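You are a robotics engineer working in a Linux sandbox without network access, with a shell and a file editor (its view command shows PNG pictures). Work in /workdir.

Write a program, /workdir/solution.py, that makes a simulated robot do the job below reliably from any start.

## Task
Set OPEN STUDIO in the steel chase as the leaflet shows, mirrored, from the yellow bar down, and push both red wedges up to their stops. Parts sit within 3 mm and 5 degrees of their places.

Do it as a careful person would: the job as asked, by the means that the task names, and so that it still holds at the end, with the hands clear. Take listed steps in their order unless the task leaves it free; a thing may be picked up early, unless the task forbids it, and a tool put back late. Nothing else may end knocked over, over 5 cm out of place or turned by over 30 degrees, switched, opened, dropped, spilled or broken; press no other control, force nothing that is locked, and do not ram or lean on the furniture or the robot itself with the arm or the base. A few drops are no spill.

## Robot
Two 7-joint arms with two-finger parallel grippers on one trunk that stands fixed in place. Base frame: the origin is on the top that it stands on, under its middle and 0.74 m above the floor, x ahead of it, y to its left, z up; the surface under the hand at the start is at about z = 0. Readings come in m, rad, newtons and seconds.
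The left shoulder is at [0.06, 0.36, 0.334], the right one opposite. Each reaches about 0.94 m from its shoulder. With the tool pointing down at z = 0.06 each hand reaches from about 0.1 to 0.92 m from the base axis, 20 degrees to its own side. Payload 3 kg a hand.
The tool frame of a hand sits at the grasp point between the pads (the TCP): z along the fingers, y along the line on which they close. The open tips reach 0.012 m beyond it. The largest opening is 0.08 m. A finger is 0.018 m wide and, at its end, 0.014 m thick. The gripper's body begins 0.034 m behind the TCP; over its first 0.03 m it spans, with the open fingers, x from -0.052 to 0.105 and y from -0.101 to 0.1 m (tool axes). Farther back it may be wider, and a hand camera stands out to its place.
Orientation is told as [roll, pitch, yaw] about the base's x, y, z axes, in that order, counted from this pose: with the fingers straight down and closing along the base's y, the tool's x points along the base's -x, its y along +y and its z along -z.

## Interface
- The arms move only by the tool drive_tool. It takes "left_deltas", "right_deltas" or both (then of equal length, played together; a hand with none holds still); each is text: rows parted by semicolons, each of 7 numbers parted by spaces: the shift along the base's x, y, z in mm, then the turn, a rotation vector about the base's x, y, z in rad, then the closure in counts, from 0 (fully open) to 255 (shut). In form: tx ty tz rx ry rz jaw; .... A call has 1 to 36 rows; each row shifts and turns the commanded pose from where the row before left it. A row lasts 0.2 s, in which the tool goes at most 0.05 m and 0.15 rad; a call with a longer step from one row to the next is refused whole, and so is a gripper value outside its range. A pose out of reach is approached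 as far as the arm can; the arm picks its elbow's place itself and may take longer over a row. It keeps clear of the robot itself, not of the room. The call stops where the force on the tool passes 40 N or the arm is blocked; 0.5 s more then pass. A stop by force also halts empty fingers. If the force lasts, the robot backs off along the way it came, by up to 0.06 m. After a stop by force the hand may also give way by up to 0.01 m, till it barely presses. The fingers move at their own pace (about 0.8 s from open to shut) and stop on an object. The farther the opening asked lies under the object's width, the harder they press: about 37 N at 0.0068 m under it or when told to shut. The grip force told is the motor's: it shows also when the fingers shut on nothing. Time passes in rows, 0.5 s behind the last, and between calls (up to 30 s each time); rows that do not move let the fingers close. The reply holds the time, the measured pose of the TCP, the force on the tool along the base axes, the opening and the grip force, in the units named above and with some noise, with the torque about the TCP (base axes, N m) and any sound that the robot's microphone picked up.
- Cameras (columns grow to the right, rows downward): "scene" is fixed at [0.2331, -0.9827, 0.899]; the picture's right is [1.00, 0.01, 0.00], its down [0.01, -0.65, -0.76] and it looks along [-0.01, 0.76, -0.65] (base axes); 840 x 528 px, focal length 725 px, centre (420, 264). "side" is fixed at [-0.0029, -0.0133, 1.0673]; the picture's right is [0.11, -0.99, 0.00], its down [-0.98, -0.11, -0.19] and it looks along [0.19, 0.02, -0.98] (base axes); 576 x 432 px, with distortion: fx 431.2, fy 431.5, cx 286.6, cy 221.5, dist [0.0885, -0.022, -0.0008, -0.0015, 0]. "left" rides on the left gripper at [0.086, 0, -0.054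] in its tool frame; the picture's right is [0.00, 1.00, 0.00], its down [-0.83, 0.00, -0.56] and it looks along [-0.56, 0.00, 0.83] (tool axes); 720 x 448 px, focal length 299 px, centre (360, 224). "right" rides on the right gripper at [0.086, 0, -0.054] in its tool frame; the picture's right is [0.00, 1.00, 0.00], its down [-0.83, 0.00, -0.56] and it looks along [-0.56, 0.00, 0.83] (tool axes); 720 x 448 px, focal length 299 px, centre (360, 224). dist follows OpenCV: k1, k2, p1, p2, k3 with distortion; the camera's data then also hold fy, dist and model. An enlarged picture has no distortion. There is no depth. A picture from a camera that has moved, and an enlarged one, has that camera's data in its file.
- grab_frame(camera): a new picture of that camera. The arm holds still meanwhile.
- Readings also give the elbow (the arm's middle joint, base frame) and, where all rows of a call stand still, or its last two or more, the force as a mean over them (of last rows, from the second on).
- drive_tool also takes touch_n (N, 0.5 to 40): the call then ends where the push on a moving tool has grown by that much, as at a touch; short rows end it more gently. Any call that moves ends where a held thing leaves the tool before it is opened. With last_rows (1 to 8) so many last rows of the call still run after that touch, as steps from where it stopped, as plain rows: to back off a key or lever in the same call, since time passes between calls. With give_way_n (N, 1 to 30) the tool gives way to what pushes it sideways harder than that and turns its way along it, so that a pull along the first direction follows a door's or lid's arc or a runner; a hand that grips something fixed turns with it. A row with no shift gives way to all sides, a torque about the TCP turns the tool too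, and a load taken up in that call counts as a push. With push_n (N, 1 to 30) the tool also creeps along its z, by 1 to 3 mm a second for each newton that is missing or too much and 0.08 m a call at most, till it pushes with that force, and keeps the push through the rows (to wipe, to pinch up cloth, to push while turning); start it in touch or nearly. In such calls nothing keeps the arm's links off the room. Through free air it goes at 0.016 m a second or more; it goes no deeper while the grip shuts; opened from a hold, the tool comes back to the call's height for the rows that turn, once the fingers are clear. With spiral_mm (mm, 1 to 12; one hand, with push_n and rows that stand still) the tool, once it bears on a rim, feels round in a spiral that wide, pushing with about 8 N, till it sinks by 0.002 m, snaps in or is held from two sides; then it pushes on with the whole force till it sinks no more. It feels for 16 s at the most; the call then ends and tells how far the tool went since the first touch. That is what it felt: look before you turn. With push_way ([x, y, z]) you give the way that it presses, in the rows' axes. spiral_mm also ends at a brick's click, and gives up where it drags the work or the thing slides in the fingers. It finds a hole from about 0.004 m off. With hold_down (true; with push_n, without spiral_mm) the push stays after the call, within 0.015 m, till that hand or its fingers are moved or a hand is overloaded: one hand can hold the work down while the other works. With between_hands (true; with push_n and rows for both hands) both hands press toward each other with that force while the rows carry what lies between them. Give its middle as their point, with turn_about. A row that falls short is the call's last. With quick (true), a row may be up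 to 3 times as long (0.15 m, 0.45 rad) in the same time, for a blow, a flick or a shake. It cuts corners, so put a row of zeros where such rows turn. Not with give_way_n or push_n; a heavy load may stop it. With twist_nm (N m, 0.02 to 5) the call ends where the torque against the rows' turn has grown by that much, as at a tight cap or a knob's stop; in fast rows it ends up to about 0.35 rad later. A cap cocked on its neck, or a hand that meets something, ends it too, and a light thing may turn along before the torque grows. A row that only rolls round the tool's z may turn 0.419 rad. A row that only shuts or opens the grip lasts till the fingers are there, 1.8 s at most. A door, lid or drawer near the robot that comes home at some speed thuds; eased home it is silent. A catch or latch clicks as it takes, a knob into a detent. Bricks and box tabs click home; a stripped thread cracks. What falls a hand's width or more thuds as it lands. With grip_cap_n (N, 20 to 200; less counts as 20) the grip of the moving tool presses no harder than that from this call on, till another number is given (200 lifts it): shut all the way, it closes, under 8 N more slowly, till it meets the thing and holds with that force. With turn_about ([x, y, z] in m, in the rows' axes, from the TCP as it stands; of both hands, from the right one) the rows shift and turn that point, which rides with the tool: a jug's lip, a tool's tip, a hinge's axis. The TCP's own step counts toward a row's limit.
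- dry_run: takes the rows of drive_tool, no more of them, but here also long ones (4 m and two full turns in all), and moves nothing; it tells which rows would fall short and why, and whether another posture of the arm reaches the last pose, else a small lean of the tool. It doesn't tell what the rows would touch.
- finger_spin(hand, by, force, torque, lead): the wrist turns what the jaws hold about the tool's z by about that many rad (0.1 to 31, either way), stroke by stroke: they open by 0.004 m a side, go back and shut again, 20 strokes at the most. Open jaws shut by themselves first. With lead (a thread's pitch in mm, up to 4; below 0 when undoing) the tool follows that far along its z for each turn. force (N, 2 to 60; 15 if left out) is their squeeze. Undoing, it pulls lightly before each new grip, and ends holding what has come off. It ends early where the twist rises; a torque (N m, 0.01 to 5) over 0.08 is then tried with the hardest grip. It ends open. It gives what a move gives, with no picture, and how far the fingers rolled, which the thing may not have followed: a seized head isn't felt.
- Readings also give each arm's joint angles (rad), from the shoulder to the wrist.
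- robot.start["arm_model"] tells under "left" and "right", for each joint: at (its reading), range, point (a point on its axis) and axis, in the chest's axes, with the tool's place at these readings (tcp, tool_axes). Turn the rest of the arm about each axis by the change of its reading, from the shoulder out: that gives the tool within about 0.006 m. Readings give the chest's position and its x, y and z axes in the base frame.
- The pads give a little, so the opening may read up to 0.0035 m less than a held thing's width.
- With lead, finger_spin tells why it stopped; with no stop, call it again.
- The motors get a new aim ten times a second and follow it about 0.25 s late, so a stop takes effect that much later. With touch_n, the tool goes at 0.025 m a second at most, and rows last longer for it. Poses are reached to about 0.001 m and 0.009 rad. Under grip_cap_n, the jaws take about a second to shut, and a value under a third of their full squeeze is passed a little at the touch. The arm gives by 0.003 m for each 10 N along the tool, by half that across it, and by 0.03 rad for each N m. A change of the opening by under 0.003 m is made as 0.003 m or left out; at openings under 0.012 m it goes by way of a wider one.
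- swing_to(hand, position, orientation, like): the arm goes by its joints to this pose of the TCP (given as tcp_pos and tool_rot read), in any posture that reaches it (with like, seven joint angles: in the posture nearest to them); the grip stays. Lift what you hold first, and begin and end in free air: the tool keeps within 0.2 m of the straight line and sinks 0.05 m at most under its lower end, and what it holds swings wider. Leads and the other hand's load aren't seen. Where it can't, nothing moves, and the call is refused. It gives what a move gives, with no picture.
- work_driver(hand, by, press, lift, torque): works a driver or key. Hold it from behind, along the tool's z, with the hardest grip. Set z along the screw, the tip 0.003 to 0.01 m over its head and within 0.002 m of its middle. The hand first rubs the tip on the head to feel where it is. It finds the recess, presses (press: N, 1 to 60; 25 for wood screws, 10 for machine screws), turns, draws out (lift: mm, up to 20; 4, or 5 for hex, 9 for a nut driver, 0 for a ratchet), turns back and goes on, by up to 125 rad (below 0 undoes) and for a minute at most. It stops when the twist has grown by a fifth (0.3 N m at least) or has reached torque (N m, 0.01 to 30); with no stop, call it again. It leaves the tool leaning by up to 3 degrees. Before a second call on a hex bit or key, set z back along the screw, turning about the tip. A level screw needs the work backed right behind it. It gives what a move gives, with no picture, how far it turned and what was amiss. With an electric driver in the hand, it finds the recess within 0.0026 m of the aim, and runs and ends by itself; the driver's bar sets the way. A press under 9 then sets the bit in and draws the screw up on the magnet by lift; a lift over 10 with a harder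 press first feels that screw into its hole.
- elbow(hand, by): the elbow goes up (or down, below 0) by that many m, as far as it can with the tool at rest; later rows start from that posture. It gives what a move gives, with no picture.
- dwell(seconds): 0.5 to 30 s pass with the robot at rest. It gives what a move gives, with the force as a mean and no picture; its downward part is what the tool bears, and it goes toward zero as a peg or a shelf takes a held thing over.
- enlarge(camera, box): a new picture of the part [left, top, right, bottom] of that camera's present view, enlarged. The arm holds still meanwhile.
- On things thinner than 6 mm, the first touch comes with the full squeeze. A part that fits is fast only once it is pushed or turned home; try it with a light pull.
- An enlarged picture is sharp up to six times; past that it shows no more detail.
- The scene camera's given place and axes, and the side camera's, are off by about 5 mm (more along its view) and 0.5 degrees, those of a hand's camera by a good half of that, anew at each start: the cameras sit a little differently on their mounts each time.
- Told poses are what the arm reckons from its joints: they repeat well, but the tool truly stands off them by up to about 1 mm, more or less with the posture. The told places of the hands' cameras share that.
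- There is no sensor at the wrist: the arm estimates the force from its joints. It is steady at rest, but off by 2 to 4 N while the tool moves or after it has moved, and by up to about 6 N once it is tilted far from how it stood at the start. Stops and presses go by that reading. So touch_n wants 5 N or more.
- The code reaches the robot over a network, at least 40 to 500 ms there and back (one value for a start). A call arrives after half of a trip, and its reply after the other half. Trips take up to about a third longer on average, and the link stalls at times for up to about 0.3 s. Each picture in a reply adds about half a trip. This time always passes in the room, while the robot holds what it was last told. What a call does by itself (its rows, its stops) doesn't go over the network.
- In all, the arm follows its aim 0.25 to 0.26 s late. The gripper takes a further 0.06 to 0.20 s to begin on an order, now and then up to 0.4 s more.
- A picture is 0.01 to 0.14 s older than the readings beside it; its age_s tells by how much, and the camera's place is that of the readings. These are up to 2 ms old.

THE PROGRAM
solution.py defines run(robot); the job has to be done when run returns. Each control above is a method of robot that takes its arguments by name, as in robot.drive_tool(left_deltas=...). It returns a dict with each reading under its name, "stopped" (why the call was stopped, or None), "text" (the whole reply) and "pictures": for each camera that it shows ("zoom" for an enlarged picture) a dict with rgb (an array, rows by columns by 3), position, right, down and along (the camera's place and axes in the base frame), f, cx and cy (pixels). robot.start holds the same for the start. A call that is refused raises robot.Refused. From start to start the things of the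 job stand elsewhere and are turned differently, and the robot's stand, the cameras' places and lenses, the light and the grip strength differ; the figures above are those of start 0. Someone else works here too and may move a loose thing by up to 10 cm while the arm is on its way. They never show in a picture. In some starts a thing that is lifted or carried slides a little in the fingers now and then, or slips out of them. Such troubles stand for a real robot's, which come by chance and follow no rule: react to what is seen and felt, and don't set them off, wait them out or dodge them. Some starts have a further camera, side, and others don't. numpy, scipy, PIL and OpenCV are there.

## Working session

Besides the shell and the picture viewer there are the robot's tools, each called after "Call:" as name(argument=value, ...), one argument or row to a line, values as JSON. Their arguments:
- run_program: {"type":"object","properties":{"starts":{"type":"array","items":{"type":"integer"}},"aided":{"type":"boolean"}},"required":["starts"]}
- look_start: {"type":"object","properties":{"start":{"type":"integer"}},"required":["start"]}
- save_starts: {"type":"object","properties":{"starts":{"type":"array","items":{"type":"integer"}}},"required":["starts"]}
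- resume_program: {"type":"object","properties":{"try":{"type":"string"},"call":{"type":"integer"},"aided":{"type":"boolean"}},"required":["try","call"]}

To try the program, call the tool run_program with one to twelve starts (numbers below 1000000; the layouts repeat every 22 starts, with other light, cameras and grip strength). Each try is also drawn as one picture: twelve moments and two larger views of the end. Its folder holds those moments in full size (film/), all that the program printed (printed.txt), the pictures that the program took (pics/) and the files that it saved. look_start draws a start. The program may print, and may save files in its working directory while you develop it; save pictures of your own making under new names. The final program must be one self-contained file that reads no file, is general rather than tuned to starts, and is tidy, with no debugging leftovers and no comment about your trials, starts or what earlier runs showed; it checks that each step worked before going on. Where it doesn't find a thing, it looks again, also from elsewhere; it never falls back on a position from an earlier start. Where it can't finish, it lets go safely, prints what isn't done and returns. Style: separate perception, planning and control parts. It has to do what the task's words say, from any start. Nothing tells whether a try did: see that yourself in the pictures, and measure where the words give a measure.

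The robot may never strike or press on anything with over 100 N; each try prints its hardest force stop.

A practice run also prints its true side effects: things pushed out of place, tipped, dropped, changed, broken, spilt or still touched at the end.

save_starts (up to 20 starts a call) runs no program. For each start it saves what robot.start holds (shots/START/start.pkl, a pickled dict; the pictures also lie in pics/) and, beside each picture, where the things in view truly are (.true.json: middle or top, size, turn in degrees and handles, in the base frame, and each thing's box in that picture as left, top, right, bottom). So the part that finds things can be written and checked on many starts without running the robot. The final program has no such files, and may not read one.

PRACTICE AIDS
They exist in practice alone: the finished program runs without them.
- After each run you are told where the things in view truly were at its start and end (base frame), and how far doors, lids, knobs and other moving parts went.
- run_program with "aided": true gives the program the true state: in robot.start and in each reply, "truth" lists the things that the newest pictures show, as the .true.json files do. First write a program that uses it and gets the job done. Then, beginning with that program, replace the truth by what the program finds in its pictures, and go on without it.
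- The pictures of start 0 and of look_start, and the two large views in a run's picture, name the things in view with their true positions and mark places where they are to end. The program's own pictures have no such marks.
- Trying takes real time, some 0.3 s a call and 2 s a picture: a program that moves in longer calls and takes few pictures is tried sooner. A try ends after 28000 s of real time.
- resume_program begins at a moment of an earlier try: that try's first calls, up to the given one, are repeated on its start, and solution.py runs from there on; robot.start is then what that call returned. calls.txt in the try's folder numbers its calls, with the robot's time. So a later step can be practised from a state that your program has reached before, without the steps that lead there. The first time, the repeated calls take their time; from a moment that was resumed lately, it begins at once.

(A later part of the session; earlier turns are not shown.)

```bash
cd /workdir && cat src/h_control.py; cat src/i_job.py | head -250
```

```text
# =====================================================================================
# Control: the robot's calls, each checked.
# =====================================================================================

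FAST, EASY, GENTLE = 40 * MM, 4 * MM, 2 * MM
TOUCH, BEARING = 7, 10


class Trouble(Exception):
    """A step didn't go as planned."""


class Blocked(Trouble):
    """The hand met something."""


class OutOfReach(Trouble):
    """The arm didn't get to where it was sent."""


class Refused(OutOfReach):
    """The robot wouldn't begin a swing."""


class Hands:
    """The two hands.  Rows count from the commanded poses, which are kept as aims."""

    def __init__(self, robot):
        self.robot, self.state = robot, robot.start
        self.cameras = {side: Camera() for side in SIDES}
        self.jaws = {side: 0 for side in SIDES}
        self.aims = {side: self.tool(side) for side in SIDES}

    def tool(self, side):
        return pose(self.state[f"{side}_tcp_pos"], Rotation.from_euler("xyz", self.state[f"{side}_tool_rot"]).as_matrix() @ DOWN)

    def joints(self):
        return {side: np.array(self.state[f"{side}_joint angles"]) for side in SIDES}

    def opening(self, side):
        return self.state[f"{side}_grip_width"]

    def holds(self, side, width):
        return width - 4.5 * MM < self.opening(side) < width + 2 * MM

    def send(self, steps, **options):
        """Play the steps that are given for each hand, unless the robot cuts them short."""
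        for first in range(0, max(map(len, steps.values())), 36):
            rows = {f"{side}_deltas": ";".join(" ".join(f"{value:.5f}" for value in (*step[:3] / MM, *step[3:])) + f" {self.jaws[side]}"
                                                for step in side_steps[first:first + 36]) for side, side_steps in steps.items()}
            self.state = self.robot.drive_tool(**rows, **options)
            if self.state["stopped"]:
                return

    def check_arrival(self, side, goal, stopped):
        self.aims[side] = self.tool(side)
        if stopped:
            raise Blocked(f"the {side} hand was stopped: {stopped.split(';')[0]}")
        distance, angle = apart(self.tool(side), goal)
        if distance > 4 * MM or angle > 3 * DEG:
            raise OutOfReach(f"the {side} hand stopped {distance / MM:.0f} mm and {angle / DEG:.0f} degrees short")
        self.aims[side] = goal

    def drive(self, side, *legs, touch=None):
        """Go straight from pose to pose; each leg is a goal and the length of the steps to it."""
        corners, steps = [self.aims[side], *[goal for goal, _ in legs]], []
        for start, (goal, length) in zip(corners, legs):
            distance, angle = apart(start, goal)
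            count = max(1, math.ceil(distance / length), math.ceil(angle / 0.14))
            steps += [difference(start, goal) / count] * count
        self.send({side: steps}, **({"touch_n": touch} if touch else {}))
        try:
            self.check_arrival(side, corners[-1], self.state["stopped"])
        except Blocked:
            if touch:
                self.aims[side] = nearest_on_way(corners, self.tool(side)[:3, 3])
            raise

    def feel(self, side, leeway, *legs, touch=TOUCH):
        """Drive on until a touch.  It is a trouble if that comes early, and again at a second try."""
        for last_try in (False, True):
            try:
                return self.drive(side, *legs, touch=touch)
            except Blocked:
                if apart(self.tool(side), legs[-1][0])[0] < leeway:
                    return None
                if last_try:
                    raise
                legs = legs[-1:]

    def wipe(self, side, shift):
        """Shift a hand while it bears down on something, and lift it off."""
        count = math.ceil(np.linalg.norm(shift) / EASY)
        self.send({side: [np.append(shift / count, np.zeros(3))] * count}, push_n=BEARING, push_way=[0, 0, -1])
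        self.send({side: [np.append(EASY * Z, np.zeros(3))] * 4})
        self.aims[side] = self.tool(side)

    def drive_both(self, goals):
        spans = np.max([apart(self.aims[side], goal) for side, goal in goals.items()], 0)
        count = max(1, math.ceil(spans[0] / 0.048), math.ceil(spans[1] / 0.14))
        self.send({side: [difference(self.aims[side], goal) / count] * count for side, goal in goals.items()})
        self.aims = {side: self.tool(side) for side in SIDES}
        if self.state["stopped"]:
            raise Blocked(f"the hands were stopped: {self.state['stopped']}")

    def swing(self, side, tool, joints):
        angles = Rotation.from_matrix(tool[:3, :3] @ DOWN).as_euler("xyz")
        try:
            self.state = self.robot.swing_to(hand=side, position=tool[:3, 3].tolist(), orientation=angles.tolist(), like=joints.tolist())
        except self.robot.Refused as refusal:
            raise Refused(f"a swing of the {side} arm was refused: {refusal}") from None
        self.check_arrival(side, tool, self.state["stopped"])

    def grip(self, side, opening):
        jaw = round(255 * (1 - min(opening / WIDE_OPEN, 1)))
        if jaw != self.jaws[side]:
            self.jaws[side] = jaw
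            self.send({side: [np.zeros(6)]})

    def view(self, side, part=(0, 0, 1, 1)):
        """A picture from a hand's camera, or of a part of it (left, top, right and bottom, as shares)."""
        height, width = self.robot.start["pictures"][side]["rgb"].shape[:2]
        box = [round(share * size) for share, size in zip(part, (width, height) * 2)]
        picture = self.robot.enlarge(camera=side, box=box)["pictures"]["zoom"]
        return View(picture, self.cameras[side], self.tool(side)[:3, 3], self.opening(side))
# =====================================================================================
# The job: look, choose the next step from what is known, do it and look again.
# =====================================================================================

CLEAR_OF_FINGERS = (0.155, 0, 0.845, 0.69)
SNUG, TOLERABLE = np.array([1.8 * MM, 0.9 * MM, 2.5 * DEG]), np.array([4 * MM, 2.2 * MM, 4 * DEG])
MOST_IDLE_STEPS, MOST_SEARCHES, MOST_PUSHES = 45, 6, 4


class Stuck(Exception):
    """There is no way to go on."""


def overhead(x, y, z, yaw, pitch):
    """The pose of a hand that has its camera at a place."""
    rotation = rot(Z, yaw) @ rot(Y, pitch) @ DOWN
    return pose((x, y, z) - rotation @ CAMERA_MOUNT[:3, 3], rotation)


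@dataclass(eq=False)
class Load:
    """A part in a hand, with its pose in the tool's frame."""
    side: str
    part: Thing
    width: float


class Compositor:
    def __init__(self, robot):
        self.hands, self.slots = Hands(robot), forme()
        self.bench = self.load = self.unclear = None
        self.failures, self.pushes, self.detours, self.drags = [], Counter(), Counter(), Counter()
        self.searches, self.glances, self.checked = 0, 0, False

    @property
    def planner(self):
        return Planner(self.bench, self.hands.joints(), self.failures)

    # Getting about

    def arm(self, side):
        joints = self.hands.joints()
        return Arm(side, joints[side], joints[other(side)])

    def surroundings(self, side):
        """What an arm has to keep clear of, how wide its hand is open and what it holds."""
        things, load = self.bench.things(), self.load
        if load and load.side != side:
            things, load = [*things, Thing(load.part.kind, self.hands.tool(load.side) @ load.part.pose)], None
        return Obstacles(things), self.hands.opening(side), load and load.part

    def swing(self, side, tool, goal):
        """Bring a hand to a pose and posture on a way that is clear."""
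        arm, surroundings = self.arm(side), self.surroundings(side)
        if abs(goal - arm.joints) @ EFFORT < 0.1 and apart(self.hands.tool(side), tool)[0] < 0.1 \
                and arm.passes(np.linspace(arm.joints, goal, 12), surroundings):
            return self.hands.drive(side, (tool, FAST))
        route = arm.route(goal, surroundings)
        if not route:
            here = self.hands.tool(side)
            self.hands.drive(side, (shifted(here, max(0.0, 0.2 - here[2, 3]) * Z), FAST), (shifted(here, to_open_air(here)), FAST))
            route = self.arm(side).route(goal, surroundings)
        if not route:
            raise OutOfReach(f"there is no clear way for the {side} hand")
        for via in route:
            end = tool if via is goal else arm.tools(via)[0]
            try:
                self.hands.swing(side, end, via)
            except Refused:
                way = arm.tools(np.linspace(self.hands.joints()[side], via, 12))
                self.hands.drive(side, *[(frame, FAST) for frame in (*way[1:-1], end)])

    def park(self, side):
        if abs(self.hands.joints()[side] - PARKED).max() > 0.2:
            self.swing(side, link_frames(side, PARKED)[-1, 0], PARKED)

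    def travel(self, stop, alone=True):
        if alone:
            self.park(other(stop.side))
        with self.noting_failure(stop):
            self.swing(stop.side, stop.hover, stop.joints)

    @contextlib.contextmanager
    def noting_failure(self, stop):
        try:
            yield
        except Trouble:
            self.failures.append(stop)
            raise

    @contextlib.contextmanager
    def visiting(self, stop):
        """Bring the hand near its stop, and back out to hover whatever happens there."""
        near, hover = retreat(stop.tool, stop.way)
        try:
            with self.noting_failure(stop):
                self.hands.drive(stop.side, (hover, FAST), (near, FAST))
                yield
        finally:
            here = self.hands.tool(stop.side)
            depth = np.clip((near[:3, 3] - here[:3, 3]) @ stop.way, 0, SIDESTEP)
            if here[2, 3] < hover[2, 3] - 5 * MM:
                out = shifted(here, depth * stop.way)
                self.hands.drive(stop.side, (shifted(here, min(depth, 10 * MM) * stop.way), 5 * MM), (out, FAST / 2),
                                 (shifted(out, (hover[2, 3] - out[2, 3]) * Z), FAST))

    # Looking

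    def scan(self):
        """Views of the whole bench, from both hands side by side."""
        for side in SIDES:
            if self.bench:
                self.park(side)
            self.hands.grip(side, WIDE_OPEN)
        views = []
        for number in range(4):
            x, pitch = ((0.42, 0.64), (0.29, 0.40))[(number + self.searches // 2) % 2]
            self.hands.drive_both({side: overhead(x, y - 0.13 * number, 0.46, 0, pitch) for side, y in zip(SIDES, (0.5, -0.02))})
            views += [self.hands.view(side, CLEAR_OF_FINGERS) for side in SIDES]
        return views

    def look(self, target, azimuth, zenith, distance, part=(0, 0, 1, 1)):
        """A list that holds a view of a point from about some direction, if a hand can get there."""
        for _ in range(3):
            with contextlib.suppress(Trouble):
                if stop := self.planner.outlook(target, azimuth, zenith, distance):
                    self.travel(stop)
                    self.hands.grip(stop.side, WIDE_OPEN)
                    return [self.hands.view(stop.side, part)]
        return []

    def calibrate(self, views):
        """Look at the chase from two sides with each hand, to learn how the cameras sit on their mounts."""
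        views = list(views)
        for side, sign in zip(SIDES, (1, -1)):
            for aside, yaw, pitch in ((0.1, -1.5, 0.1), (-0.03, 1.3, 0.3)):
                tool = overhead(*self.bench.chase.middle[:2] + (0, sign * aside), 0.26, sign * yaw, pitch)
                with contextlib.suppress(Trouble):
                    if stop := cheapest([self.planner.stop(side, tool, None, self.bench.obstacles())]):
                        self.travel(stop)
                        views.append(self.hands.view(side))
        self.bench = Bench(find_chase(views) or self.bench.chase, views)

    def search(self):
        """Find what is missing: by turns from high above and from nearby, each time from another side."""
        self.searches += 1
        if self.searches > MOST_SEARCHES:
            raise Stuck("not everything was found")
        if self.bench and self.searches % 2 == 0:
            views = [view for y in self.bench.slab.middle[1] + np.array([0.36, 0.12, -0.12, -0.36])
                     for view in self.look(np.array([0.3, y, 0]), self.searches * 60 * DEG, 15 * DEG, 0.33)]
        else:
            views = self.scan()
        if not self.bench and (chase := find_chase(views)):
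            self.bench = Bench(chase, views)
            self.calibrate(views)
        if self.bench and views:
            self.bench.revise(views)

    def look_around(self):
        """After a trouble, see anew what lies near the place of it."""
        target, swerve = np.append(self.unclear[:2], SLAB_TOP), (0, 35, -35)[self.glances % 3]
        self.unclear, self.glances = None, self.glances + 1
        if views := [view for azimuth in (70, -70) for view in self.look(target, (azimuth + swerve) * DEG, 25 * DEG, 0.27)]:
            self.bench.revise(views)

    def inspect(self, part):
        """Read a part from two sides, since its face may not point up."""
        axis = part.pose[:3, 1] if abs(part.pose[2, 1]) < 0.7 else part.pose[:3, 0]
        views = [view for aside in (90 * DEG, -90 * DEG)
                 for view in self.look(part.middle, heading(axis) + aside, 42 * DEG, 0.17, (0.2, 0.2, 0.8, 0.8))]
        if views and not self.bench.refit(views, part, part.doubts or ALL_KINDS):
            self.unclear = part.middle
        part.doubts, part.inspected = (), True
        if not self.bench.doubtful() and self.bench.twins():
            misread = min(self.bench.twins(), key=lambda twin: twin.clarity)
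            self.bench.parts.remove(misread)
            self.unclear = misread.middle

    def check_chase(self, view, screens=(), pushed=None, before=None):
        """Measure the chase and the parts in it; one that was just pushed may still lie where it did before."""
        if not self.bench.follow_chase([view], screens):
            raise Trouble("the chase isn't where it was")
        for slot, part in zip(self.slots, self.seated()):
            if part and not self.bench.follow([view], part, screens, [self.bench.home(part, slot), *[before] * (part is pushed)]):
                raise Trouble(f"the {part.kind.name} in the chase isn't where it was")

    def check_grip(self):
        if not self.hands.holds(self.load.side, self.load.width):
            raise Trouble(f"the {self.load.part.kind.name} has slipped")

    def check_load(self, view):
        """Measure how the load sits in the hand, and tell where it is."""
        self.check_grip()
        part = find_in_hand(view, self.load.part)
        if not part:
            raise Trouble(f"the {self.load.part.kind.name} doesn't show in the hand")
        self.load.part = part
        return Thing(part.kind, view.tool @ part.pose)

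    # Handling

    def pick(self, move):
        part, grasp, side = move.part, move.grasp, move.pick.side
        self.unclear = part.middle
        self.travel(move.pick)
        self.hands.grip(side, WIDE_OPEN)
        kind, before = part.kind, part.pose
        reading = self.bench.refit([self.hands.view(side)], part)
        if not reading:
            raise Trouble(f"the {kind.name} isn't where it was")
        if kind.glyph and part.pose[2, 2] > 0.7 and not part.inspected and min(reading.legibility, reading.edges) < 0.6:
            part.doubts = ALL_KINDS
        stop, opening = replace(move.pick, tool=part.pose @ grasp["aim"]), grasp["width"] + grasp["slack"]
        if part.doubts or not np.less(apart(before, part.pose), (12 * MM, 10 * DEG)).all() \
                or self.bench.obstacles(part).hand_room(stop.tool[None], opening)[0] < 0.7 * MM:
            self.unclear = None
            return False
        self.hands.grip(side, opening)
        with self.visiting(stop):
            self.hands.feel(side, 2 * MM, (shifted(stop.tool, 8 * MM * stop.way), EASY), (stop.tool, GENTLE))
            self.hands.grip(side, 0)
            if not self.hands.holds(side, grasp["width"]):
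                self.hands.grip(side, max(opening, self.hands.opening(side) + PICK_SLACK))
                raise Trouble(f"the {kind.name} wasn't gripped as planned")
            gripped = stop.tool @ inverse(grasp["hold"])
            self.bench.parts.remove(part)
            self.load = Load(side, Thing(kind, inverse(self.hands.tool(side)) @ gripped), grasp["width"])
        return True

    def lower(self, stop, leeway, further=()):
        """Set the load down at a stop, move it through further poses of the tool, and let go of it."""
        side = stop.side
        with self.visiting(stop):
            self.hands.feel(side, leeway, (shifted(stop.tool, 27 * MM * stop.way), EASY), (stop.tool, GENTLE))
            for tool in further:
                self.hands.feel(side, leeway, (tool, 0.75 * GENTLE))
            self.check_grip()
            part = Thing(self.load.part.kind, self.hands.tool(side) @ self.load.part.pose)
            self.hands.grip(side, self.load.width + RELEASE_SLACK)
            part.pose = levelled(part.pose)
            ground = self.bench.chase.middle[2] if self.bench.in_chase(part) else Terrain([self.bench.slab]).under(part.middle[None, None])[0, 0]
            part.pose = shifted(part.pose, (ground - part.corners[:, 2].min()) * Z)
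            self.bench.parts.append(part)
            self.load = None
        return part

    def path_in(self, stop, slot):
        """Look at the load and the chase, and tell the poses of the tool that set the one into the other."""
        view = self.hands.view(stop.side)
```

```bash
cd /workdir && cat src/i_job.py | tail -n +251
```

```text
        held = self.check_load(view)
        self.check_chase(view, [held])
        obstacles = self.bench.obstacles()
        places = self.planner.slot_places(slot, obstacles)
        if not places:
            raise Trouble(f"there is no room for the {slot.kind.name}")
        tools = np.array([shifted(aligned(slot.kind, place, held.pose), 0.3 * MM * Z) @ inverse(self.load.part.pose) for place in places])
        if obstacles.hand_room(tools, self.load.width + RELEASE_SLACK).min() < -0.5 * MM or apart(tools[0], stop.tool)[1] > 25 * DEG:
            raise Trouble(f"the {slot.kind.name} sits badly in the hand")
        return tools

    def set_in(self, stop, slot):
        """Carry the load to the chase and set it into its slot; where it catches, try a little to either side."""
        self.unclear = self.bench.chase.middle
        self.travel(stop)
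        for aside in (0, -0.9 * MM, 0.9 * MM):
            first, *further = shifted(self.path_in(stop, slot), aside * self.bench.chase.pose[:3, int(slot.kind is WEDGE)])
            with contextlib.suppress(Blocked):
                self.lower(replace(stop, tool=first), 4 * MM, further)
                self.pushes[slot], self.failures = 0, []
                return self.check_chase(self.hands.view(stop.side))
        raise Trouble(f"the {slot.kind.name} doesn't go in")

    def lay_down(self, stop):
        """Carry the load to an open place and lay it there."""
        place, self.unclear = stop.tool @ self.load.part.pose, stop.tool[:3, 3]
        self.travel(stop)
        self.check_grip()
        with contextlib.suppress(Trouble):
            self.check_load(self.hands.view(stop.side))
        tool = place @ inverse(self.load.part.pose)
        if self.bench.obstacles().hand_room(tool[None], self.load.width + RELEASE_SLACK)[0] < 0.5 * MM:
            raise Trouble(f"the {self.load.part.kind.name} sits badly in the hand")
        part = self.lower(replace(stop, tool=shifted(tool, 0.3 * MM * Z)), 12 * MM)
        if not self.bench.refit([self.hands.view(stop.side)], part):
            raise Trouble(f"the {part.kind.name} isn't where it was laid")

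    def hand_over(self, move):
        """Pass the load to the other hand."""
        giver, taker, grasp = move.put.side, move.relay.pick.side, move.relay.grasp
        self.travel(move.put)
        held = self.check_load(self.hands.view(giver))
        self.hands.grip(taker, grasp["width"] + 2 * PICK_SLACK)
        self.travel(move.relay.pick, alone=False)
        tool = held.pose @ grasp["hold"]
        with self.visiting(replace(move.relay.pick, tool=tool)):
            self.hands.feel(taker, 2 * MM, (tool, GENTLE))
            self.hands.grip(taker, 0)
            if not self.hands.holds(taker, grasp["width"]):
                self.hands.grip(taker, WIDE_OPEN)
                raise Trouble(f"the {taker} hand didn't get the {held.kind.name}")
            self.load = Load(taker, Thing(held.kind, inverse(self.hands.tool(taker)) @ held.pose), grasp["width"])
            self.hands.grip(giver, WIDE_OPEN)
            self.hands.drive(giver, (self.hands.tool(giver) @ pose(-2 * HOVER * Z), FAST / 2))

    def drag(self, part):
        """Bear on a part that is hard to grip and drag it to where there is more room; False if that can't be done."""
        if not (plan := self.planner.drag(part)):
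            return False
        (stop, shift), self.unclear = plan, part.middle
        self.drags[part.kind] += 1
        self.hands.grip(stop.side, 0)
        self.travel(stop)
        with self.visiting(stop):
            self.hands.feel(stop.side, 6 * MM, (shifted(stop.tool, 6 * MM * Z), EASY), (shifted(stop.tool, -3 * MM * Z), MM))
            self.hands.wipe(stop.side, shift)
        part.pose = shifted(part.pose, shift)
        return True

    def fetch(self, parts, slot):
        """Bring one of some parts a move nearer to its slot, or out of the chase if there is none."""
        move = cheapest(self.planner.fetching(part, slot, self.detours[part.kind]) for part in parts)
        if (not move or move.cost > DEAR * (1 + self.drags[parts[0].kind])) and self.drag(parts[0]):
            return
        if not move:
            raise Stuck(f"there is no way to take the {parts[0].kind.name}")
        if self.pick(move):
            self.detours[move.part.kind] += bool(move.detour)
            if move.relay:
                self.hand_over(move)
            elif move.slot:
                self.set_in(move.put, slot)
            else:
                self.lay_down(move.put)
        self.unclear = None

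    def put_aside(self):
        """Lay down what a hand still holds after a handover or a trouble."""
        load, unclear = self.load, self.unclear
        stop = self.planner.laying_load(load.side, load.part, load.width, self.hands.tool(load.side)[:3, 3])
        if not stop:
            raise Stuck(f"there is no place for the {load.part.kind.name}")
        self.lay_down(stop)
        self.unclear = unclear

    def let_go(self):
        """As a last resort, lower the load where it is until it touches, and open the hand."""
        side, tool = self.load.side, self.hands.tool(self.load.side)
        with contextlib.suppress(Trouble):
            self.hands.drive(side, (shifted(tool, -tool[2, 3] * Z), GENTLE), touch=TOUCH)
        self.hands.grip(side, self.load.width + RELEASE_SLACK)
        self.load = None
        self.hands.drive(side, (tool, FAST / 2))

    def push(self, part, slot, axis):
        """Push a part home along an axis of the chase; the stroke is measured from right above its start."""
        self.pushes[slot] += 1
        for measured in (False, True):
            if not (plan := self.planner.push(part, slot, axis)):
                return
            (stop, stroke), self.unclear = plan, part.middle
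            self.hands.grip(stop.side, 0)
            self.travel(stop)
            if not measured:
                self.check_chase(self.hands.view(stop.side))
                self.unclear = None
        way, goal, end = unit(stroke), self.bench.home(part, slot), shifted(stop.tool, stroke)
        with self.visiting(stop):
            self.hands.feel(stop.side, 1.5 * MM, (shifted(stop.tool, 8 * MM * Z), EASY), (stop.tool, GENTLE))
            with contextlib.suppress(Blocked):
                self.hands.feel(stop.side, 3 * MM, (shifted(end, -3 * MM * way), EASY), (end, MM), touch=TOUCH + 2)
            short = max(0, (end - self.hands.tool(stop.side))[:3, 3] @ way - PUSH_OVERSHOOT)
            self.hands.drive(stop.side, (shifted(self.hands.tool(stop.side), -PUSH_GAP * way), EASY))
        before, part.pose = part.pose, pose(part.middle + max(0, (goal[:3, 3] - part.middle) @ way - short) * way, goal[:3, :3])
        self.check_chase(self.hands.view(stop.side), pushed=part, before=before)
        self.unclear = None

    # Deciding

    def shortfall(self, slot, part, tolerance):
        """The axis of the chase along which a seated part still has to be pushed, or None."""
        x, y, _, _, _, angle = self.bench.offset(part, slot)
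        if slot.kind is WEDGE:
            return 0 if -x > tolerance[1] else None
        if -y > tolerance[1] or abs(angle) > tolerance[2]:
            return 1
        return 0 if slot.packed and -x > tolerance[0] else None

    def seated(self):
        return [self.bench.seated(slot) for slot in self.slots] if self.bench else [None] * len(self.slots)

    def fill(self, slot):
        """Bring the part for an empty slot nearer to it, after clearing the chase of strays."""
        seated = self.seated()
        loose = [part for part in self.bench.parts if part not in seated]
        strays = [part for part in loose if self.bench.in_chase(part)]
        parts = [part for part in strays or loose if part.kind is slot.kind]
        if parts:
            self.fetch(parts, slot)
        elif strays:
            self.fetch(strays, None)
        else:
            self.search()

    def compose(self):
        """Work on the first slot that isn't in order; False if they all are."""
        seated = self.seated()
        for number, (slot, part) in enumerate(zip(self.slots, seated)):
            if not part:
                self.checked = False
                self.fill(slot)
                return True
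            fresh = self.pushes[slot] < 2 and not any(seated[number + 1:])
            axis = self.shortfall(slot, part, SNUG if fresh else TOLERABLE)
            if axis is not None and self.pushes[slot] < MOST_PUSHES:
                self.checked = False
                self.push(part, slot, axis)
                return True
        return False

    def step(self):
        """Do the next thing that needs doing; False when nothing is left."""
        if self.load and not self.hands.holds(self.load.side, self.load.width):
            self.unclear, self.load = self.hands.tool(self.load.side)[:3, 3], None
        if not self.bench:
            self.search()
        elif self.load:
            self.put_aside()
        elif self.unclear is not None:
            self.look_around()
        elif doubtful := self.bench.doubtful():
            self.inspect(doubtful[0])
        elif self.bench.missing() and self.searches < 2:
            self.search()
        else:
            self.searches *= bool(self.bench.missing())
            if not self.compose():
                if self.checked:
                    return False
                self.unclear, self.checked = self.bench.chase.middle, True
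        return True

    def work(self):
        most_seated = idle_steps = 0
        while idle_steps < MOST_IDLE_STEPS:
            try:
                if not self.step():
                    return
            except Trouble as trouble:
                print(f"Trouble: {trouble}; trying again.")
            count = sum(map(bool, self.seated()))
            most_seated, idle_steps = max(count, most_seated), 0 if count > most_seated else idle_steps + 1
        raise Stuck("the work doesn't get on")

    def finish(self):
        """Let go safely, take the hands clear and tell what isn't done."""
        for release in (self.put_aside, self.let_go):
            with contextlib.suppress(Trouble, Stuck):
                if self.load and self.hands.holds(self.load.side, self.load.width):
                    release()
        for side in SIDES if self.bench else ():
            with contextlib.suppress(Trouble):
                self.park(side)
        undone = [slot.kind.name for slot, part in zip(self.slots, self.seated())
                  if not part or self.shortfall(slot, part, TOLERABLE) is not None]
        print(f"Not in place: {', '.join(undone)}." if undone else "OPEN STUDIO is set and both wedges are at their stops.")


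def run(robot):
    compositor = Compositor(robot)
    try:
        compositor.work()
    except Stuck as reason:
        print(f"Giving up: {reason}.")
    compositor.finish()
```

```bash
cd /workdir && for r in runs/021_*; do echo "== $r"; cat $r/printed.txt | cut -c1-170 | head -12; done; cat dev/tail.py | head -80
```

```text
== runs/021_start26
901s OPEN STUDIO is set and both wedges are at their stops. (1)
== runs/021_start30
882s OPEN STUDIO is set and both wedges are at their stops. (1)
== runs/021_start34
222s Trouble: the E sits badly in the hand; trying again. (1)
798s Trouble: the right hand was stopped: stopped (right hand): the held thing left the tool; trying again. (2)
867s OPEN STUDIO is set and both wedges are at their stops. (3)
== runs/021_start38
308s Trouble: the left hand was stopped: stopped (left hand): the held thing left the tool; trying again. (1)
900s Trouble: the right hand was stopped: stopped in row 5 (right hand): the held thing left the tool; trying again (2)
1313s OPEN STUDIO is set and both wedges are at their stops. (4)
== runs/021_start39
80s Trouble: the left hand was stopped: stopped (left hand): the held thing left the tool; trying again. (1)
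139s Trouble: the O isn't where it was; trying again. (2)
917s OPEN STUDIO is set and both wedges are at their stops. (4)
== runs/021_start41
1033s OPEN STUDIO is set and both wedges are at their stops. (1)
== runs/021_start42
836s OPEN STUDIO is set and both wedges are at their stops. (1)
== runs/021_start46
469s Trouble: the right hand was stopped: stopped (right hand): the held thing left the tool; trying again. (1)
743s Trouble: the left hand was stopped: stopped in row 5 (left hand): the held thing left the tool; trying again. (2)
972s OPEN STUDIO is set and both wedges are at their stops. (3)
== runs/021_start49
754s OPEN STUDIO is set and both wedges are at their stops. (1)


# ---------------- development only: trace and record ----------------
import pickle as _pickle, time as _time, traceback as _tb
_LOG, _REC, _SNAP = [], [], []
_KINDS = {k.name: k for k in ALL_KINDS}
def _f(v, k=1000, n=1): return '[' + ' '.join(f'{x*k:.{n}f}' for x in np.ravel(v)) + ']'
def _say(*a): _LOG.append(f'{_now[0]:6.0f} c{len(_REC):<4d}' + ' '.join(map(str, a)))
_now, _TRUTH = [0], []
def _true(p):
    if not _TRUTH: return ''
    t = min(_TRUTH, key=lambda t: math.dist(t['centre'], p.middle))
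    return f"| true {t['name'][:8]} {_f(p.middle - t['centre'], n=0)} t{t['tilt']}"
class _Rec:
    def __init__(self, robot): self.r, self.start, self.Refused = robot, robot.start, robot.Refused
    def __getattr__(self, name):
        def call(**kw):
            try: out = getattr(self.r, name)(**kw)
            except self.r.Refused as e:
                _REC.append((name, kw, str(e))); _say('REFUSED', name, str(e)[:200]); raise
            keep = dict(out)
            if out.get('truth') and out.get('pictures'): _TRUTH[:] = out['truth']['things'] if isinstance(out['truth'], dict) else out['truth']
            if keep.get('pictures'):
                keep['pictures'] = {c: {**p, 'rgb': cv2.imencode('.png', p['rgb'])[1]} for c, p in keep['pictures'].items()}
            _REC.append((name, kw, keep)); _now[0] = out.get('time', _now[0])
            if out.get('stopped'): _say('   STOP', name, out['stopped'].replace('the force on the tool changed by as much as was asked', 'touch').split(';')[0], 'of', len(str(kw.get('left_deltas') or kw.get('right_deltas')).split(';')))
            return out
        return call
def _wrap(cls, name, before=None, after=None):
    old = getattr(cls, name)
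    def new(self, *a, **k):
        if before: before(self, *a, **k)
        out = old(self, *a, **k)
        if after: after(self, out, *a, **k)
        return out
    setattr(cls, name, new)
def _offs(c):
    return ' '.join(f"{s.kind.name[:2]}{_f(c.bench.offset(p, s)[[0, 1]])}{c.bench.offset(p, s)[5]/DEG:.1f}" for s in c.slots if (p := c.bench.seated(s)))
def _snap(c):
    b = c.bench
    if b: _SNAP.append(dict(call=len(_REC), chase=b.chase.pose, slab=b.slab.pose, leaflets=[l.pose for l in b.leaflets],
        parts=[(p.kind.name, p.pose, ([k.name for k in p.doubts], p.inspected)) for p in b.parts], cams={s: (m.error, m.grey, m.table) for s, m in c.hands.cameras.items()},
        load=c.load and (c.load.side, c.load.part.kind.name, c.load.part.pose, c.load.width), state={k: v for k, v in c.hands.state.items() if k not in ('pictures', 'truth')},
        jaws=dict(c.hands.jaws), aims=dict(c.hands.aims), unclear=c.unclear))
_C, _LIMIT = [], 1700
def _limit(c):
    if _now[0] > _LIMIT: raise Stuck('dev time limit')
_wrap(Compositor, 'step', before=_limit)
_wrap(Hands, 'view', before=lambda h, *a, **k: _snap(_C[0]))
_wrap(Compositor, 'step', before=lambda c: (_snap(c), _SNAP and _SNAP[-1].update(step=True), _flush(False)))
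_wrap(Compositor, 'search', after=lambda c, o: _say('SEARCH', c.bench and ' '.join(p.kind.name[:3] + '?' * bool(p.doubts) for p in c.bench.parts), *[_f(difference(np.eye(4), m.error)) for m in c.hands.cameras.values()]))
_wrap(Compositor, 'inspect', before=lambda c, p: _say('inspect', p.kind.name, _f(p.middle, n=0), _f(p.pose[:3, 2], 1)), after=lambda c, o, p: _say('   ->', p.kind.name, _f(p.middle, n=0), _f(p.pose[:3, 2], 1), p in c.bench.parts))
_wrap(Compositor, 'look_around', after=lambda c, o: _say('LOOKED missing:', [k.name for k in c.bench.missing()], [(p.kind.name[:3], _f(p.middle, n=0), _f(p.pose[:3, 2], 1)) for p in c.bench.parts if p.doubts or c.bench.in_chase(p) and p not in c.seated()], _offs(c) if c.checked else ''))
_wrap(Compositor, 'pick', before=lambda c, m: _say('PICK', m.part.kind.name, _f(m.part.middle, n=0), m.pick.side, 'set' if m.slot else 'relay' if m.relay else 'lay', f"cost {m.cost:.1f} tilt {tilt(m.pick.tool)/DEG:.0f}/{tilt(m.put.tool)/DEG:.0f} w{m.grasp['width']*1000:.0f}", _f(m.grasp['hold'][:3, 3])),
      after=lambda c, o, m: _say('   picked' if o else '   REPLAN', f'{c.hands.opening(m.pick.side)*1000:.1f}'))
_wrap(Compositor, 'drag', before=lambda c, p: _say('DRAG', p.kind.name, _f(p.middle, n=0)), after=lambda c, o, p: _say('   ->', o, _f(p.middle, n=0)))
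_wrap(Compositor, 'push', before=lambda c, p, s, a: _say('  push', p.kind.name[:3], 'xy'[a], _f(c.bench.offset(p, s)[:2]), f'{c.bench.offset(p, s)[5]/DEG:.1f}'),
      after=lambda c, o, p, s, a: _say('     ->', _f(c.bench.offset(p, s)[:2]), f'{c.bench.offset(p, s)[5]/DEG:.1f}', 'chase', _f(c.bench.chase.middle)))
_wrap(Bench, 'refit', after=lambda b, o, v, p, k=(): _say('   refit', p.kind.name[:3], o and f'e{o.edges:.2f} f{o.fill:.2f} l{o.legibility:.2f} lean {lean(p.pose)/DEG:.0f}', _f(p.middle - _was[0]), _true(p)), before=lambda b, v, p, k=(): _was.__setitem__(0, p.middle))
_was = [0]
_old_fih = find_in_hand
def find_in_hand(view, load):
    out = _old_fih(view, load)
    _say('   in hand', out and (_f(difference(load.pose, out.pose)[:3]) + _f(difference(load.pose, out.pose)[3:], 1 / DEG) + f' {agreement([view.within(view.tool)], out):.2f}'))
    return out
_old_print = print
def print(*a):
    text = ' '.join(map(str, a)).replace('the force on the tool changed by as much as was asked', 'touch')
    _say('##', text); _PRINTS.append(text)
    if not text.startswith('Trouble') or len(_PRINTS) < 3: _old_print(f'{_now[0]:.0f}s', text[:110], f'({len(_PRINTS)})')
_PRINTS = []
def _flush(all=True):
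    open('trace.txt', 'w').write('\n'.join(_LOG) + '\n')
    if all: _pickle.dump(dict(rec=_REC, snap=_SNAP, start=_START[0]), open('rec.pkl', 'wb'))
_START = []
def restore(c, s):
    b = c.bench = Bench.__new__(Bench)
    b.chase, b.slab, b.leaflets = Thing(CHASE, s['chase']), Thing(SLAB, s['slab']), [Thing(LEAFLET, l) for l in s['leaflets']]
    b.parts = [Thing(_KINDS[k], p, [_KINDS[x] for x in d[0]], d[1]) for k, p, d in s['parts']]
    for side, (e, g, t) in s['cams'].items(): c.hands.cameras[side] = Camera(e, g, t)
```

```bash
cd /workdir && cat src/c1_views.py src/c2_fixtures.py
```

```text
# =====================================================================================
# Perception: pictures, and shapes fitted to the edges in them.
# =====================================================================================


CAMERA_MOUNT = pose([0.086, 0, -0.054], rot(Y, -0.597) @ rot(Z, math.pi / 2))


@dataclass(eq=False)
class Camera:
    """What has been learnt of a hand's camera: its error on the mount and the slab's colour in it."""
    error: np.ndarray = field(default_factory=lambda: np.eye(4))
    grey: np.ndarray = None
    table: np.ndarray = None


class View:
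    """A picture from a hand's camera.  It is placed by the hand's own reading, so that sight and motion agree."""

    def __init__(self, picture, camera, tool_position, opening):
        axes = Rotation.from_matrix(np.column_stack([picture["right"], picture["down"], picture["along"]])).as_matrix()
        self.tool = pose(tool_position, axes @ CAMERA_MOUNT[:3, :3].T)
        self.camera, self.screens, self.focal = camera, finger_screens(self.tool, opening), picture["f"]
        self.centre = np.array([picture["cx"], picture["cy"]]) - 0.5
        self.levels = cv2.GaussianBlur(picture["rgb"].astype(np.float32), (0, 0), 0.8) + 12
        self.shades = np.log(self.levels)
        self.extent, self.evidence = np.array(self.shades.shape[1::-1]), None

    @property
    def frame(self):
        return self.tool @ CAMERA_MOUNT @ self.camera.error

    @property
    def eye(self):
        return self.frame[:3, 3]

    def within(self, frame):
        """The same view, told in the axes of some frame."""
        view = copy.copy(self)
        view.tool = inverse(frame) @ self.tool
        view.screens = [Thing(screen.kind, inverse(frame) @ screen.pose) for screen in self.screens]
        return view

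    def project(self, points):
        local = apply(inverse(self.frame), points)
        return local[..., :2] / np.maximum(local[..., 2:], 1e-3) * self.focal + self.centre

    def shows(self, points, margin=2):
        pixels = self.project(points)
        return ((pixels > margin) & (pixels < self.extent - margin)).all(-1)

    def commands(self, point):
        """Whether the view shows a point with its surroundings, and from well above."""
        return (self.shows(point, 25) and unit(self.eye - point)[2] > math.cos(56 * DEG)
                and not hidden(point[None], self.eye, [*self.screens, Thing(ROBOT_FEET), Thing(MAST)])[0])

    def at_height(self, pixels, height):
        """Where the rays through some pixels meet a level plane."""
        slopes = (np.asarray(pixels, float) - self.centre) / self.focal
        rays = np.concatenate([slopes, np.ones_like(slopes[..., :1])], -1) @ self.frame[:3, :3].T
        return self.eye + rays * (height - self.eye[2]) / np.minimum(rays[..., 2:], -1e-3)


def finger_screens(tool, opening):
    """The two fingers of a hand, as things that hide what lies behind them."""
    return [Thing(FINGER_SHAPE, tool @ turn(Z, half_turn) @ pose(Y * opening / 2, np.column_stack([Y, Z, X])))
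            for half_turn in (0, math.pi)]


def sample(image, pixels):
    """An image read between its pixels, at a table of places."""
    return cv2.remap(image, np.float32(pixels), None, cv2.INTER_LINEAR, borderMode=cv2.BORDER_REPLICATE)


def hidden(points, eye, things):
    mask = np.zeros(len(points), bool)
    for thing in things:
        back = inverse(thing.pose)
        local, viewpoint = apply(back, points), apply(back, eye)
        for solid in thing.kind.solids:
            mask |= solid.blocks(local, viewpoint)
    return mask


def visible_edges(view, thing, screens=()):
    """The numbers of the edge points of a thing that a view should show."""
    edges, viewpoint = thing.kind.edges, apply(inverse(thing.pose), view.eye)
    sight = unit(viewpoint - edges.points)
    first, second = (sight * edges.first).sum(1), (sight * edges.second).sum(1)
    outline = (first > 0) != (second > 0)
    crease = (np.minimum(first, second) > 0.04) & (edges.looks == ANY_EDGE)
    points = apply(thing.pose, edges.points)
    chosen = np.flatnonzero((outline | crease) & view.shows(points, 5) & (abs((sight * edges.ways).sum(1)) < 0.95))
    for solid in thing.kind.self_screens:
        chosen = chosen[~solid.blocks(edges.points[chosen], viewpoint)]
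    screens = [screen for screen in (*screens, *view.screens) if screen is not thing]
    nearer = points[chosen] + 2.5 * MM * unit(view.eye - points[chosen])
    return chosen[~hidden(nearer, view.eye, screens)]


@dataclass
class Trace:
    """Edge points of a thing and where a view really shows them, measured across the edges."""
    view: View
    thing: Thing
    points: np.ndarray
    across: np.ndarray
    found: np.ndarray
    strength: np.ndarray

    def misfit(self):
        """How far each point lies from its edge in the picture, in metres at the thing."""
        points = apply(self.thing.pose, self.points)
        depth = (points - self.view.eye) @ self.view.frame[:3, 2]
        return ((self.view.project(points) * self.across).sum(1) - self.found) * depth / self.view.focal

    def gradients(self):
        """How the misfits change with a nudge of the thing, and with one of the camera on its mount."""
        points = apply(self.thing.pose, self.points)
        local = apply(inverse(self.view.frame), points)
        slope = np.column_stack([self.across, -(self.across * local[:, :2]).sum(1) / local[:, 2]])
        outward = slope @ self.view.frame[:3, :3].T
        return (np.hstack([outward, np.cross(points - self.thing.middle, outward)]),
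                -np.hstack([slope, np.cross(local, slope)]))


def trace(view, thing, chosen, reach):
    """Search the picture across each chosen edge point, as far as reach, for the sharpest change."""
    edges = thing.kind.edges
    points = apply(thing.pose, edges.points[chosen])
    pixels = view.project(points)
    along = unit(view.project(points + MM * edges.ways[chosen] @ thing.pose[:3, :3].T) - pixels)
    across = along[:, ::-1] * (-1, 1)
    scale = view.focal / np.linalg.norm(points - view.eye, axis=1).mean()
    radius, blur = reach * scale + 1, max(1.0, scale * 0.3 * MM)
    offsets = np.arange(-math.ceil(2 * radius / blur) - 2, math.ceil(2 * radius / blur) + 3) * blur / 2
    line = pixels[:, None] + offsets[:, None] * across[:, None]
    profile = sum(sample(view.levels, line + step * blur * along[:, None]) for step in (-1.5, 0, 1.5))
    change = (profile[:, 4:] - profile[:, :-4]) / profile.mean(1, keepdims=True)
    sharpness = np.where(edges.looks[chosen, None] == DARK_INSIDE, change.sum(2) / math.sqrt(3),
                         np.linalg.norm(change, axis=2))
    offsets = offsets[2:-2]
    best = (sharpness * np.exp(-0.5 * (offsets / radius) ** 2)).argmax(1).clip(1, len(offsets) - 2)
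    before, peak, after = (sharpness[np.arange(len(best)), best + step] for step in (-1, 0, 1))
    fraction = np.clip(0.5 * (before - after) / np.minimum(before - 2 * peak + after, -1e-6), -2, 2)
    found = (pixels * across).sum(1) + offsets[best] + fraction * blur / 2
    return Trace(view, thing, edges.points[chosen], across, found, np.clip(peak / 0.15, 0, 1) * (abs(fraction) < 2))


def spread(shift, angle):
    """How far a pose may be off: along the three axes (mm) and about them (degrees)."""
    return np.concatenate([np.broadcast_to(shift, 3) * MM, np.broadcast_to(angle, 3) * DEG])


FREE, LEVEL, MOUNT = spread(20, 20), spread((20, 20, 0.2), (0.05, 0.05, 20)), spread((3, 3, 6), 0.5)
EDGE_NOISE = 1.2 * MM


class Adjustment:
    """Robust least squares over the poses of things (a dict of each to its spread) and of cameras."""

    def __init__(self, things, cameras=()):
        self.things, self.cameras = things, cameras
        self.spreads = np.concatenate([*things.values(), *[MOUNT] * len(cameras)])
        self.moved = np.zeros(len(self.spreads))
        self.slots = {unknown: slice(6 * i, 6 * i + 6) for i, unknown in enumerate([*things, *cameras])}

    def improve(self, traces, tolerance):
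        normal, pull = np.diag(self.spreads ** -2.0), -self.moved / self.spreads ** 2
        for traced in traces:
            misfit, rows = traced.misfit(), np.zeros((len(traced.points), len(self.spreads)))
            for unknown, gradient in zip((traced.thing, traced.view.camera), traced.gradients()):
                if unknown in self.slots:
                    rows[:, self.slots[unknown]] = gradient
            weights = traced.strength / (1 + (misfit / tolerance) ** 2) / EDGE_NOISE ** 2
            normal += rows.T @ (rows * weights[:, None])
            pull -= rows.T @ (misfit * weights)
        step = np.linalg.solve(normal, pull)
        self.moved += step
        for thing in self.things:
            thing.pose = nudged(thing.pose, step[self.slots[thing]])
        for camera in self.cameras:
            camera.error = camera.error @ nudged(np.eye(4), step[self.slots[camera]])


def fit(views, things, reaches, screens=(), cameras=()):
    """Move things onto their edges in the views, searching as far as each reach (mm) in turn.

    Cameras that are to be adjusted too must also see their own hands' pads where these are.
    """
    adjustment = Adjustment(things, cameras)
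    seen = [(view, thing, visible_edges(view, thing, screens)) for view in views for thing in things]
    seen += [(view, Thing(PADS, view.tool), np.flatnonzero(view.shows(apply(view.tool, PADS.edges.points), 12)))
             for view in views if view.camera in cameras]
    for reach in reaches:
        traces = [trace(view, thing, chosen, reach * MM) for view, thing, chosen in seen if len(chosen)]
        for _ in range(3):
            adjustment.improve(traces, max(0.25, reach / 3) * MM)


def agreement(views, thing, screens=()):
    """The share of a thing's edges that the views show in their places; None if it is out of sight."""
    shares = []
    for view in views:
        chosen = visible_edges(view, thing, screens)
        if len(chosen):
            traced = trace(view, thing, chosen, 1.5 * MM)
            slack = 0.4 * MM + 0.7 * math.dist(view.eye, thing.middle) / view.focal
            shares.append(traced.strength * np.exp(-0.5 * (traced.misfit() / slack) ** 2))
    return np.concatenate(shares).mean() if sum(map(len, shares)) >= 12 else None
BENCH_LOW, BENCH_HIGH = (0.05, -0.68), (0.60, 0.68)


def tints(shades):
    """Lightness, warmth (red over blue) and greenness of colours given as logarithms."""
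    return shades @ np.float32([[1 / 3, 1, -0.5], [1 / 3, 0, 1], [1 / 3, -1, -0.5]])


def patches(mask, least):
    """The pixels (column, row) of each connected patch of a mask that has some size."""
    count, labels, stats, _ = cv2.connectedComponentsWithStats(np.uint8(mask))
    return [np.argwhere(labels == label)[:, ::-1] for label in range(1, count) if stats[label, cv2.CC_STAT_AREA] >= least]


def long_axis(points):
    """The middle, direction and length of a flat cloud of points."""
    middle = points.mean(0)
    variances, axes = np.linalg.eigh(np.cov((points - middle)[:, :2].T))
    return middle, heading(axes[:, 1]), math.sqrt(12 * variances[1])


def spot_chase(view):
    """The chase as one view shows it, found by its yellow label; None if it isn't there.

    Its picture on the leaflet seems to lie beyond the bench.
    """
    greenness, candidates = tints(view.shades)[..., 2], []
    for patch in patches(greenness > np.median(greenness) + 0.25, 80):
        middle, direction, length = long_axis(view.at_height(patch, CHASE_FLOOR + WALL_HEIGHT))
        for half_turn in (0, math.pi) if 45 * MM < length < 200 * MM else ():
            label = pose([*middle[:2], CHASE_FLOOR], rot(Z, direction + half_turn))
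            chase = Thing(CHASE, label @ pose(-Y * (CHASE_LENGTH + WALL_THICKNESS) / 2))
            fit([view], {chase: spread(10, (0.5, 0.5, 5))}, (5, 4, 4, 3, 2, 1.5, 1, 0.7))
            if view.shows(chase.middle, 30) and chase.middle[0] < BENCH_HIGH[0] - CHASE_LENGTH / 2:
                candidates.append((agreement([view], chase) or 0, chase))
    share, chase = max(candidates, key=lambda candidate: candidate[0], default=(0, None))
    return chase if share > 0.55 else None


def find_chase(views):
    """The chase, from all the views that show it; the cameras' errors are found along with it."""
    sightings = [(view, twin) for view in views if (twin := spot_chase(view))]
    if not sightings:
        return None
    twins = [twin for _, twin in sightings]
    typical = min(twins, key=lambda twin: sum(math.dist(twin.middle, rival.middle) for rival in twins))
    sightings = [(view, twin) for view, twin in sightings if np.less(apart(twin.pose, typical.pose), (0.04, 10 * DEG)).all()]
    chase = Thing(CHASE, pose([*typical.middle[:2], CHASE_FLOOR], rot(Z, heading(typical.pose[:, 0]))))
    traces = [replace(trace(view, twin, visible_edges(view, twin), MM), thing=chase) for view, twin in sightings]
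    adjustment = Adjustment({chase: LEVEL}, list({view.camera: None for view, _ in sightings}))
    for tolerance in (10, 5, 2, 1, 0.5):
        adjustment.improve(traces, tolerance * MM)
    return chase


class Plan:
    """A level grid over a part of the table, onto which views are laid."""

    def __init__(self, low, high, pitch):
        self.xs, self.ys = (np.arange(start, end, pitch) for start, end in zip(low, high))
        self.pitch = pitch

    def points(self, height):
        return np.dstack([*np.meshgrid(self.xs, self.ys), np.full((len(self.ys), len(self.xs)), height)])

    def mean(self, views, layers, height):
        """The mean over the views of one image layer for each, at a height; zero where none sees."""
        points = self.points(height)
        shown = [view.shows(points) for view in views]
        total = sum(sample(layer, view.project(points)) * mask for view, layer, mask in zip(views, layers, shown))
        return total / np.maximum(1, sum(shown))

    def place(self, index):
        row, column = np.unravel_index(index, (len(self.ys), len(self.xs)))
        return np.stack([self.xs[column], self.ys[row]], -1)


def greyness(view):
    """The pixels that are far less warm in colour than the table: slab, steel and paper."""
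    warmth = tints(view.shades)[..., 1]
    return np.float32(warmth < np.percentile(warmth, 3) + 0.3)


def find_slab(views, chase):
    """The grey slab under the chase; its edges refine the cameras' errors."""
    plan = Plan(BENCH_LOW, BENCH_HIGH, 4 * MM)
    grey = plan.mean(views, [greyness(view) - 0.5 for view in views], SLAB_TOP)
    window = np.int32(np.ptp(SLAB_BOX.outline, axis=0)[::-1] / plan.pitch)
    middle = plan.place(cv2.blur(grey, tuple(window), borderType=cv2.BORDER_CONSTANT).argmax())
    slab = Thing(SLAB, pose([*middle, SLAB_TOP], rot(Z, -math.pi / 2)))
    fit(views, {slab: LEVEL}, (12, 8, 5, 3))
    fit(views, {slab: LEVEL, chase: LEVEL}, (3, 2, 1.5, 1, 0.7), cameras=list({view.camera: None for view in views}))
    return slab


def find_leaflet(views, slab):
    """The leaflet on its stand beyond the slab, found by its lower edge; None if it stands out of the way."""
    plan = Plan((slab.middle[0], BENCH_LOW[1]), BENCH_HIGH, 2 * MM)
    paper, candidates = plan.mean(views, [greyness(view) for view in views], 0), []
    around = Plan((-0.061, -0.241), (0.062, 0.242), plan.pitch).points(0) + plan.pitch / 2 * (X + Y)
    for angle in np.arange(-12, 12.1) * DEG:
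        behind, along, _ = np.moveaxis(around @ rot(Z, angle), 2, 0)
        pattern = np.sign(behind) * (abs(behind) < 8 * MM) * (abs(along) < LEAFLET.solids[0].high)
        match = cv2.filter2D(paper, -1, pattern / (pattern > 0).sum(), borderType=cv2.BORDER_REPLICATE)
        place = pose([*plan.place(match.argmax()), 0], rot(Z, angle) @ rot(X, math.pi / 2))
        candidates.append((match.max(), Thing(LEAFLET, place)))
    share, leaflet = max(candidates, key=lambda candidate: candidate[0])
    return leaflet if share > 0.25 else None
```

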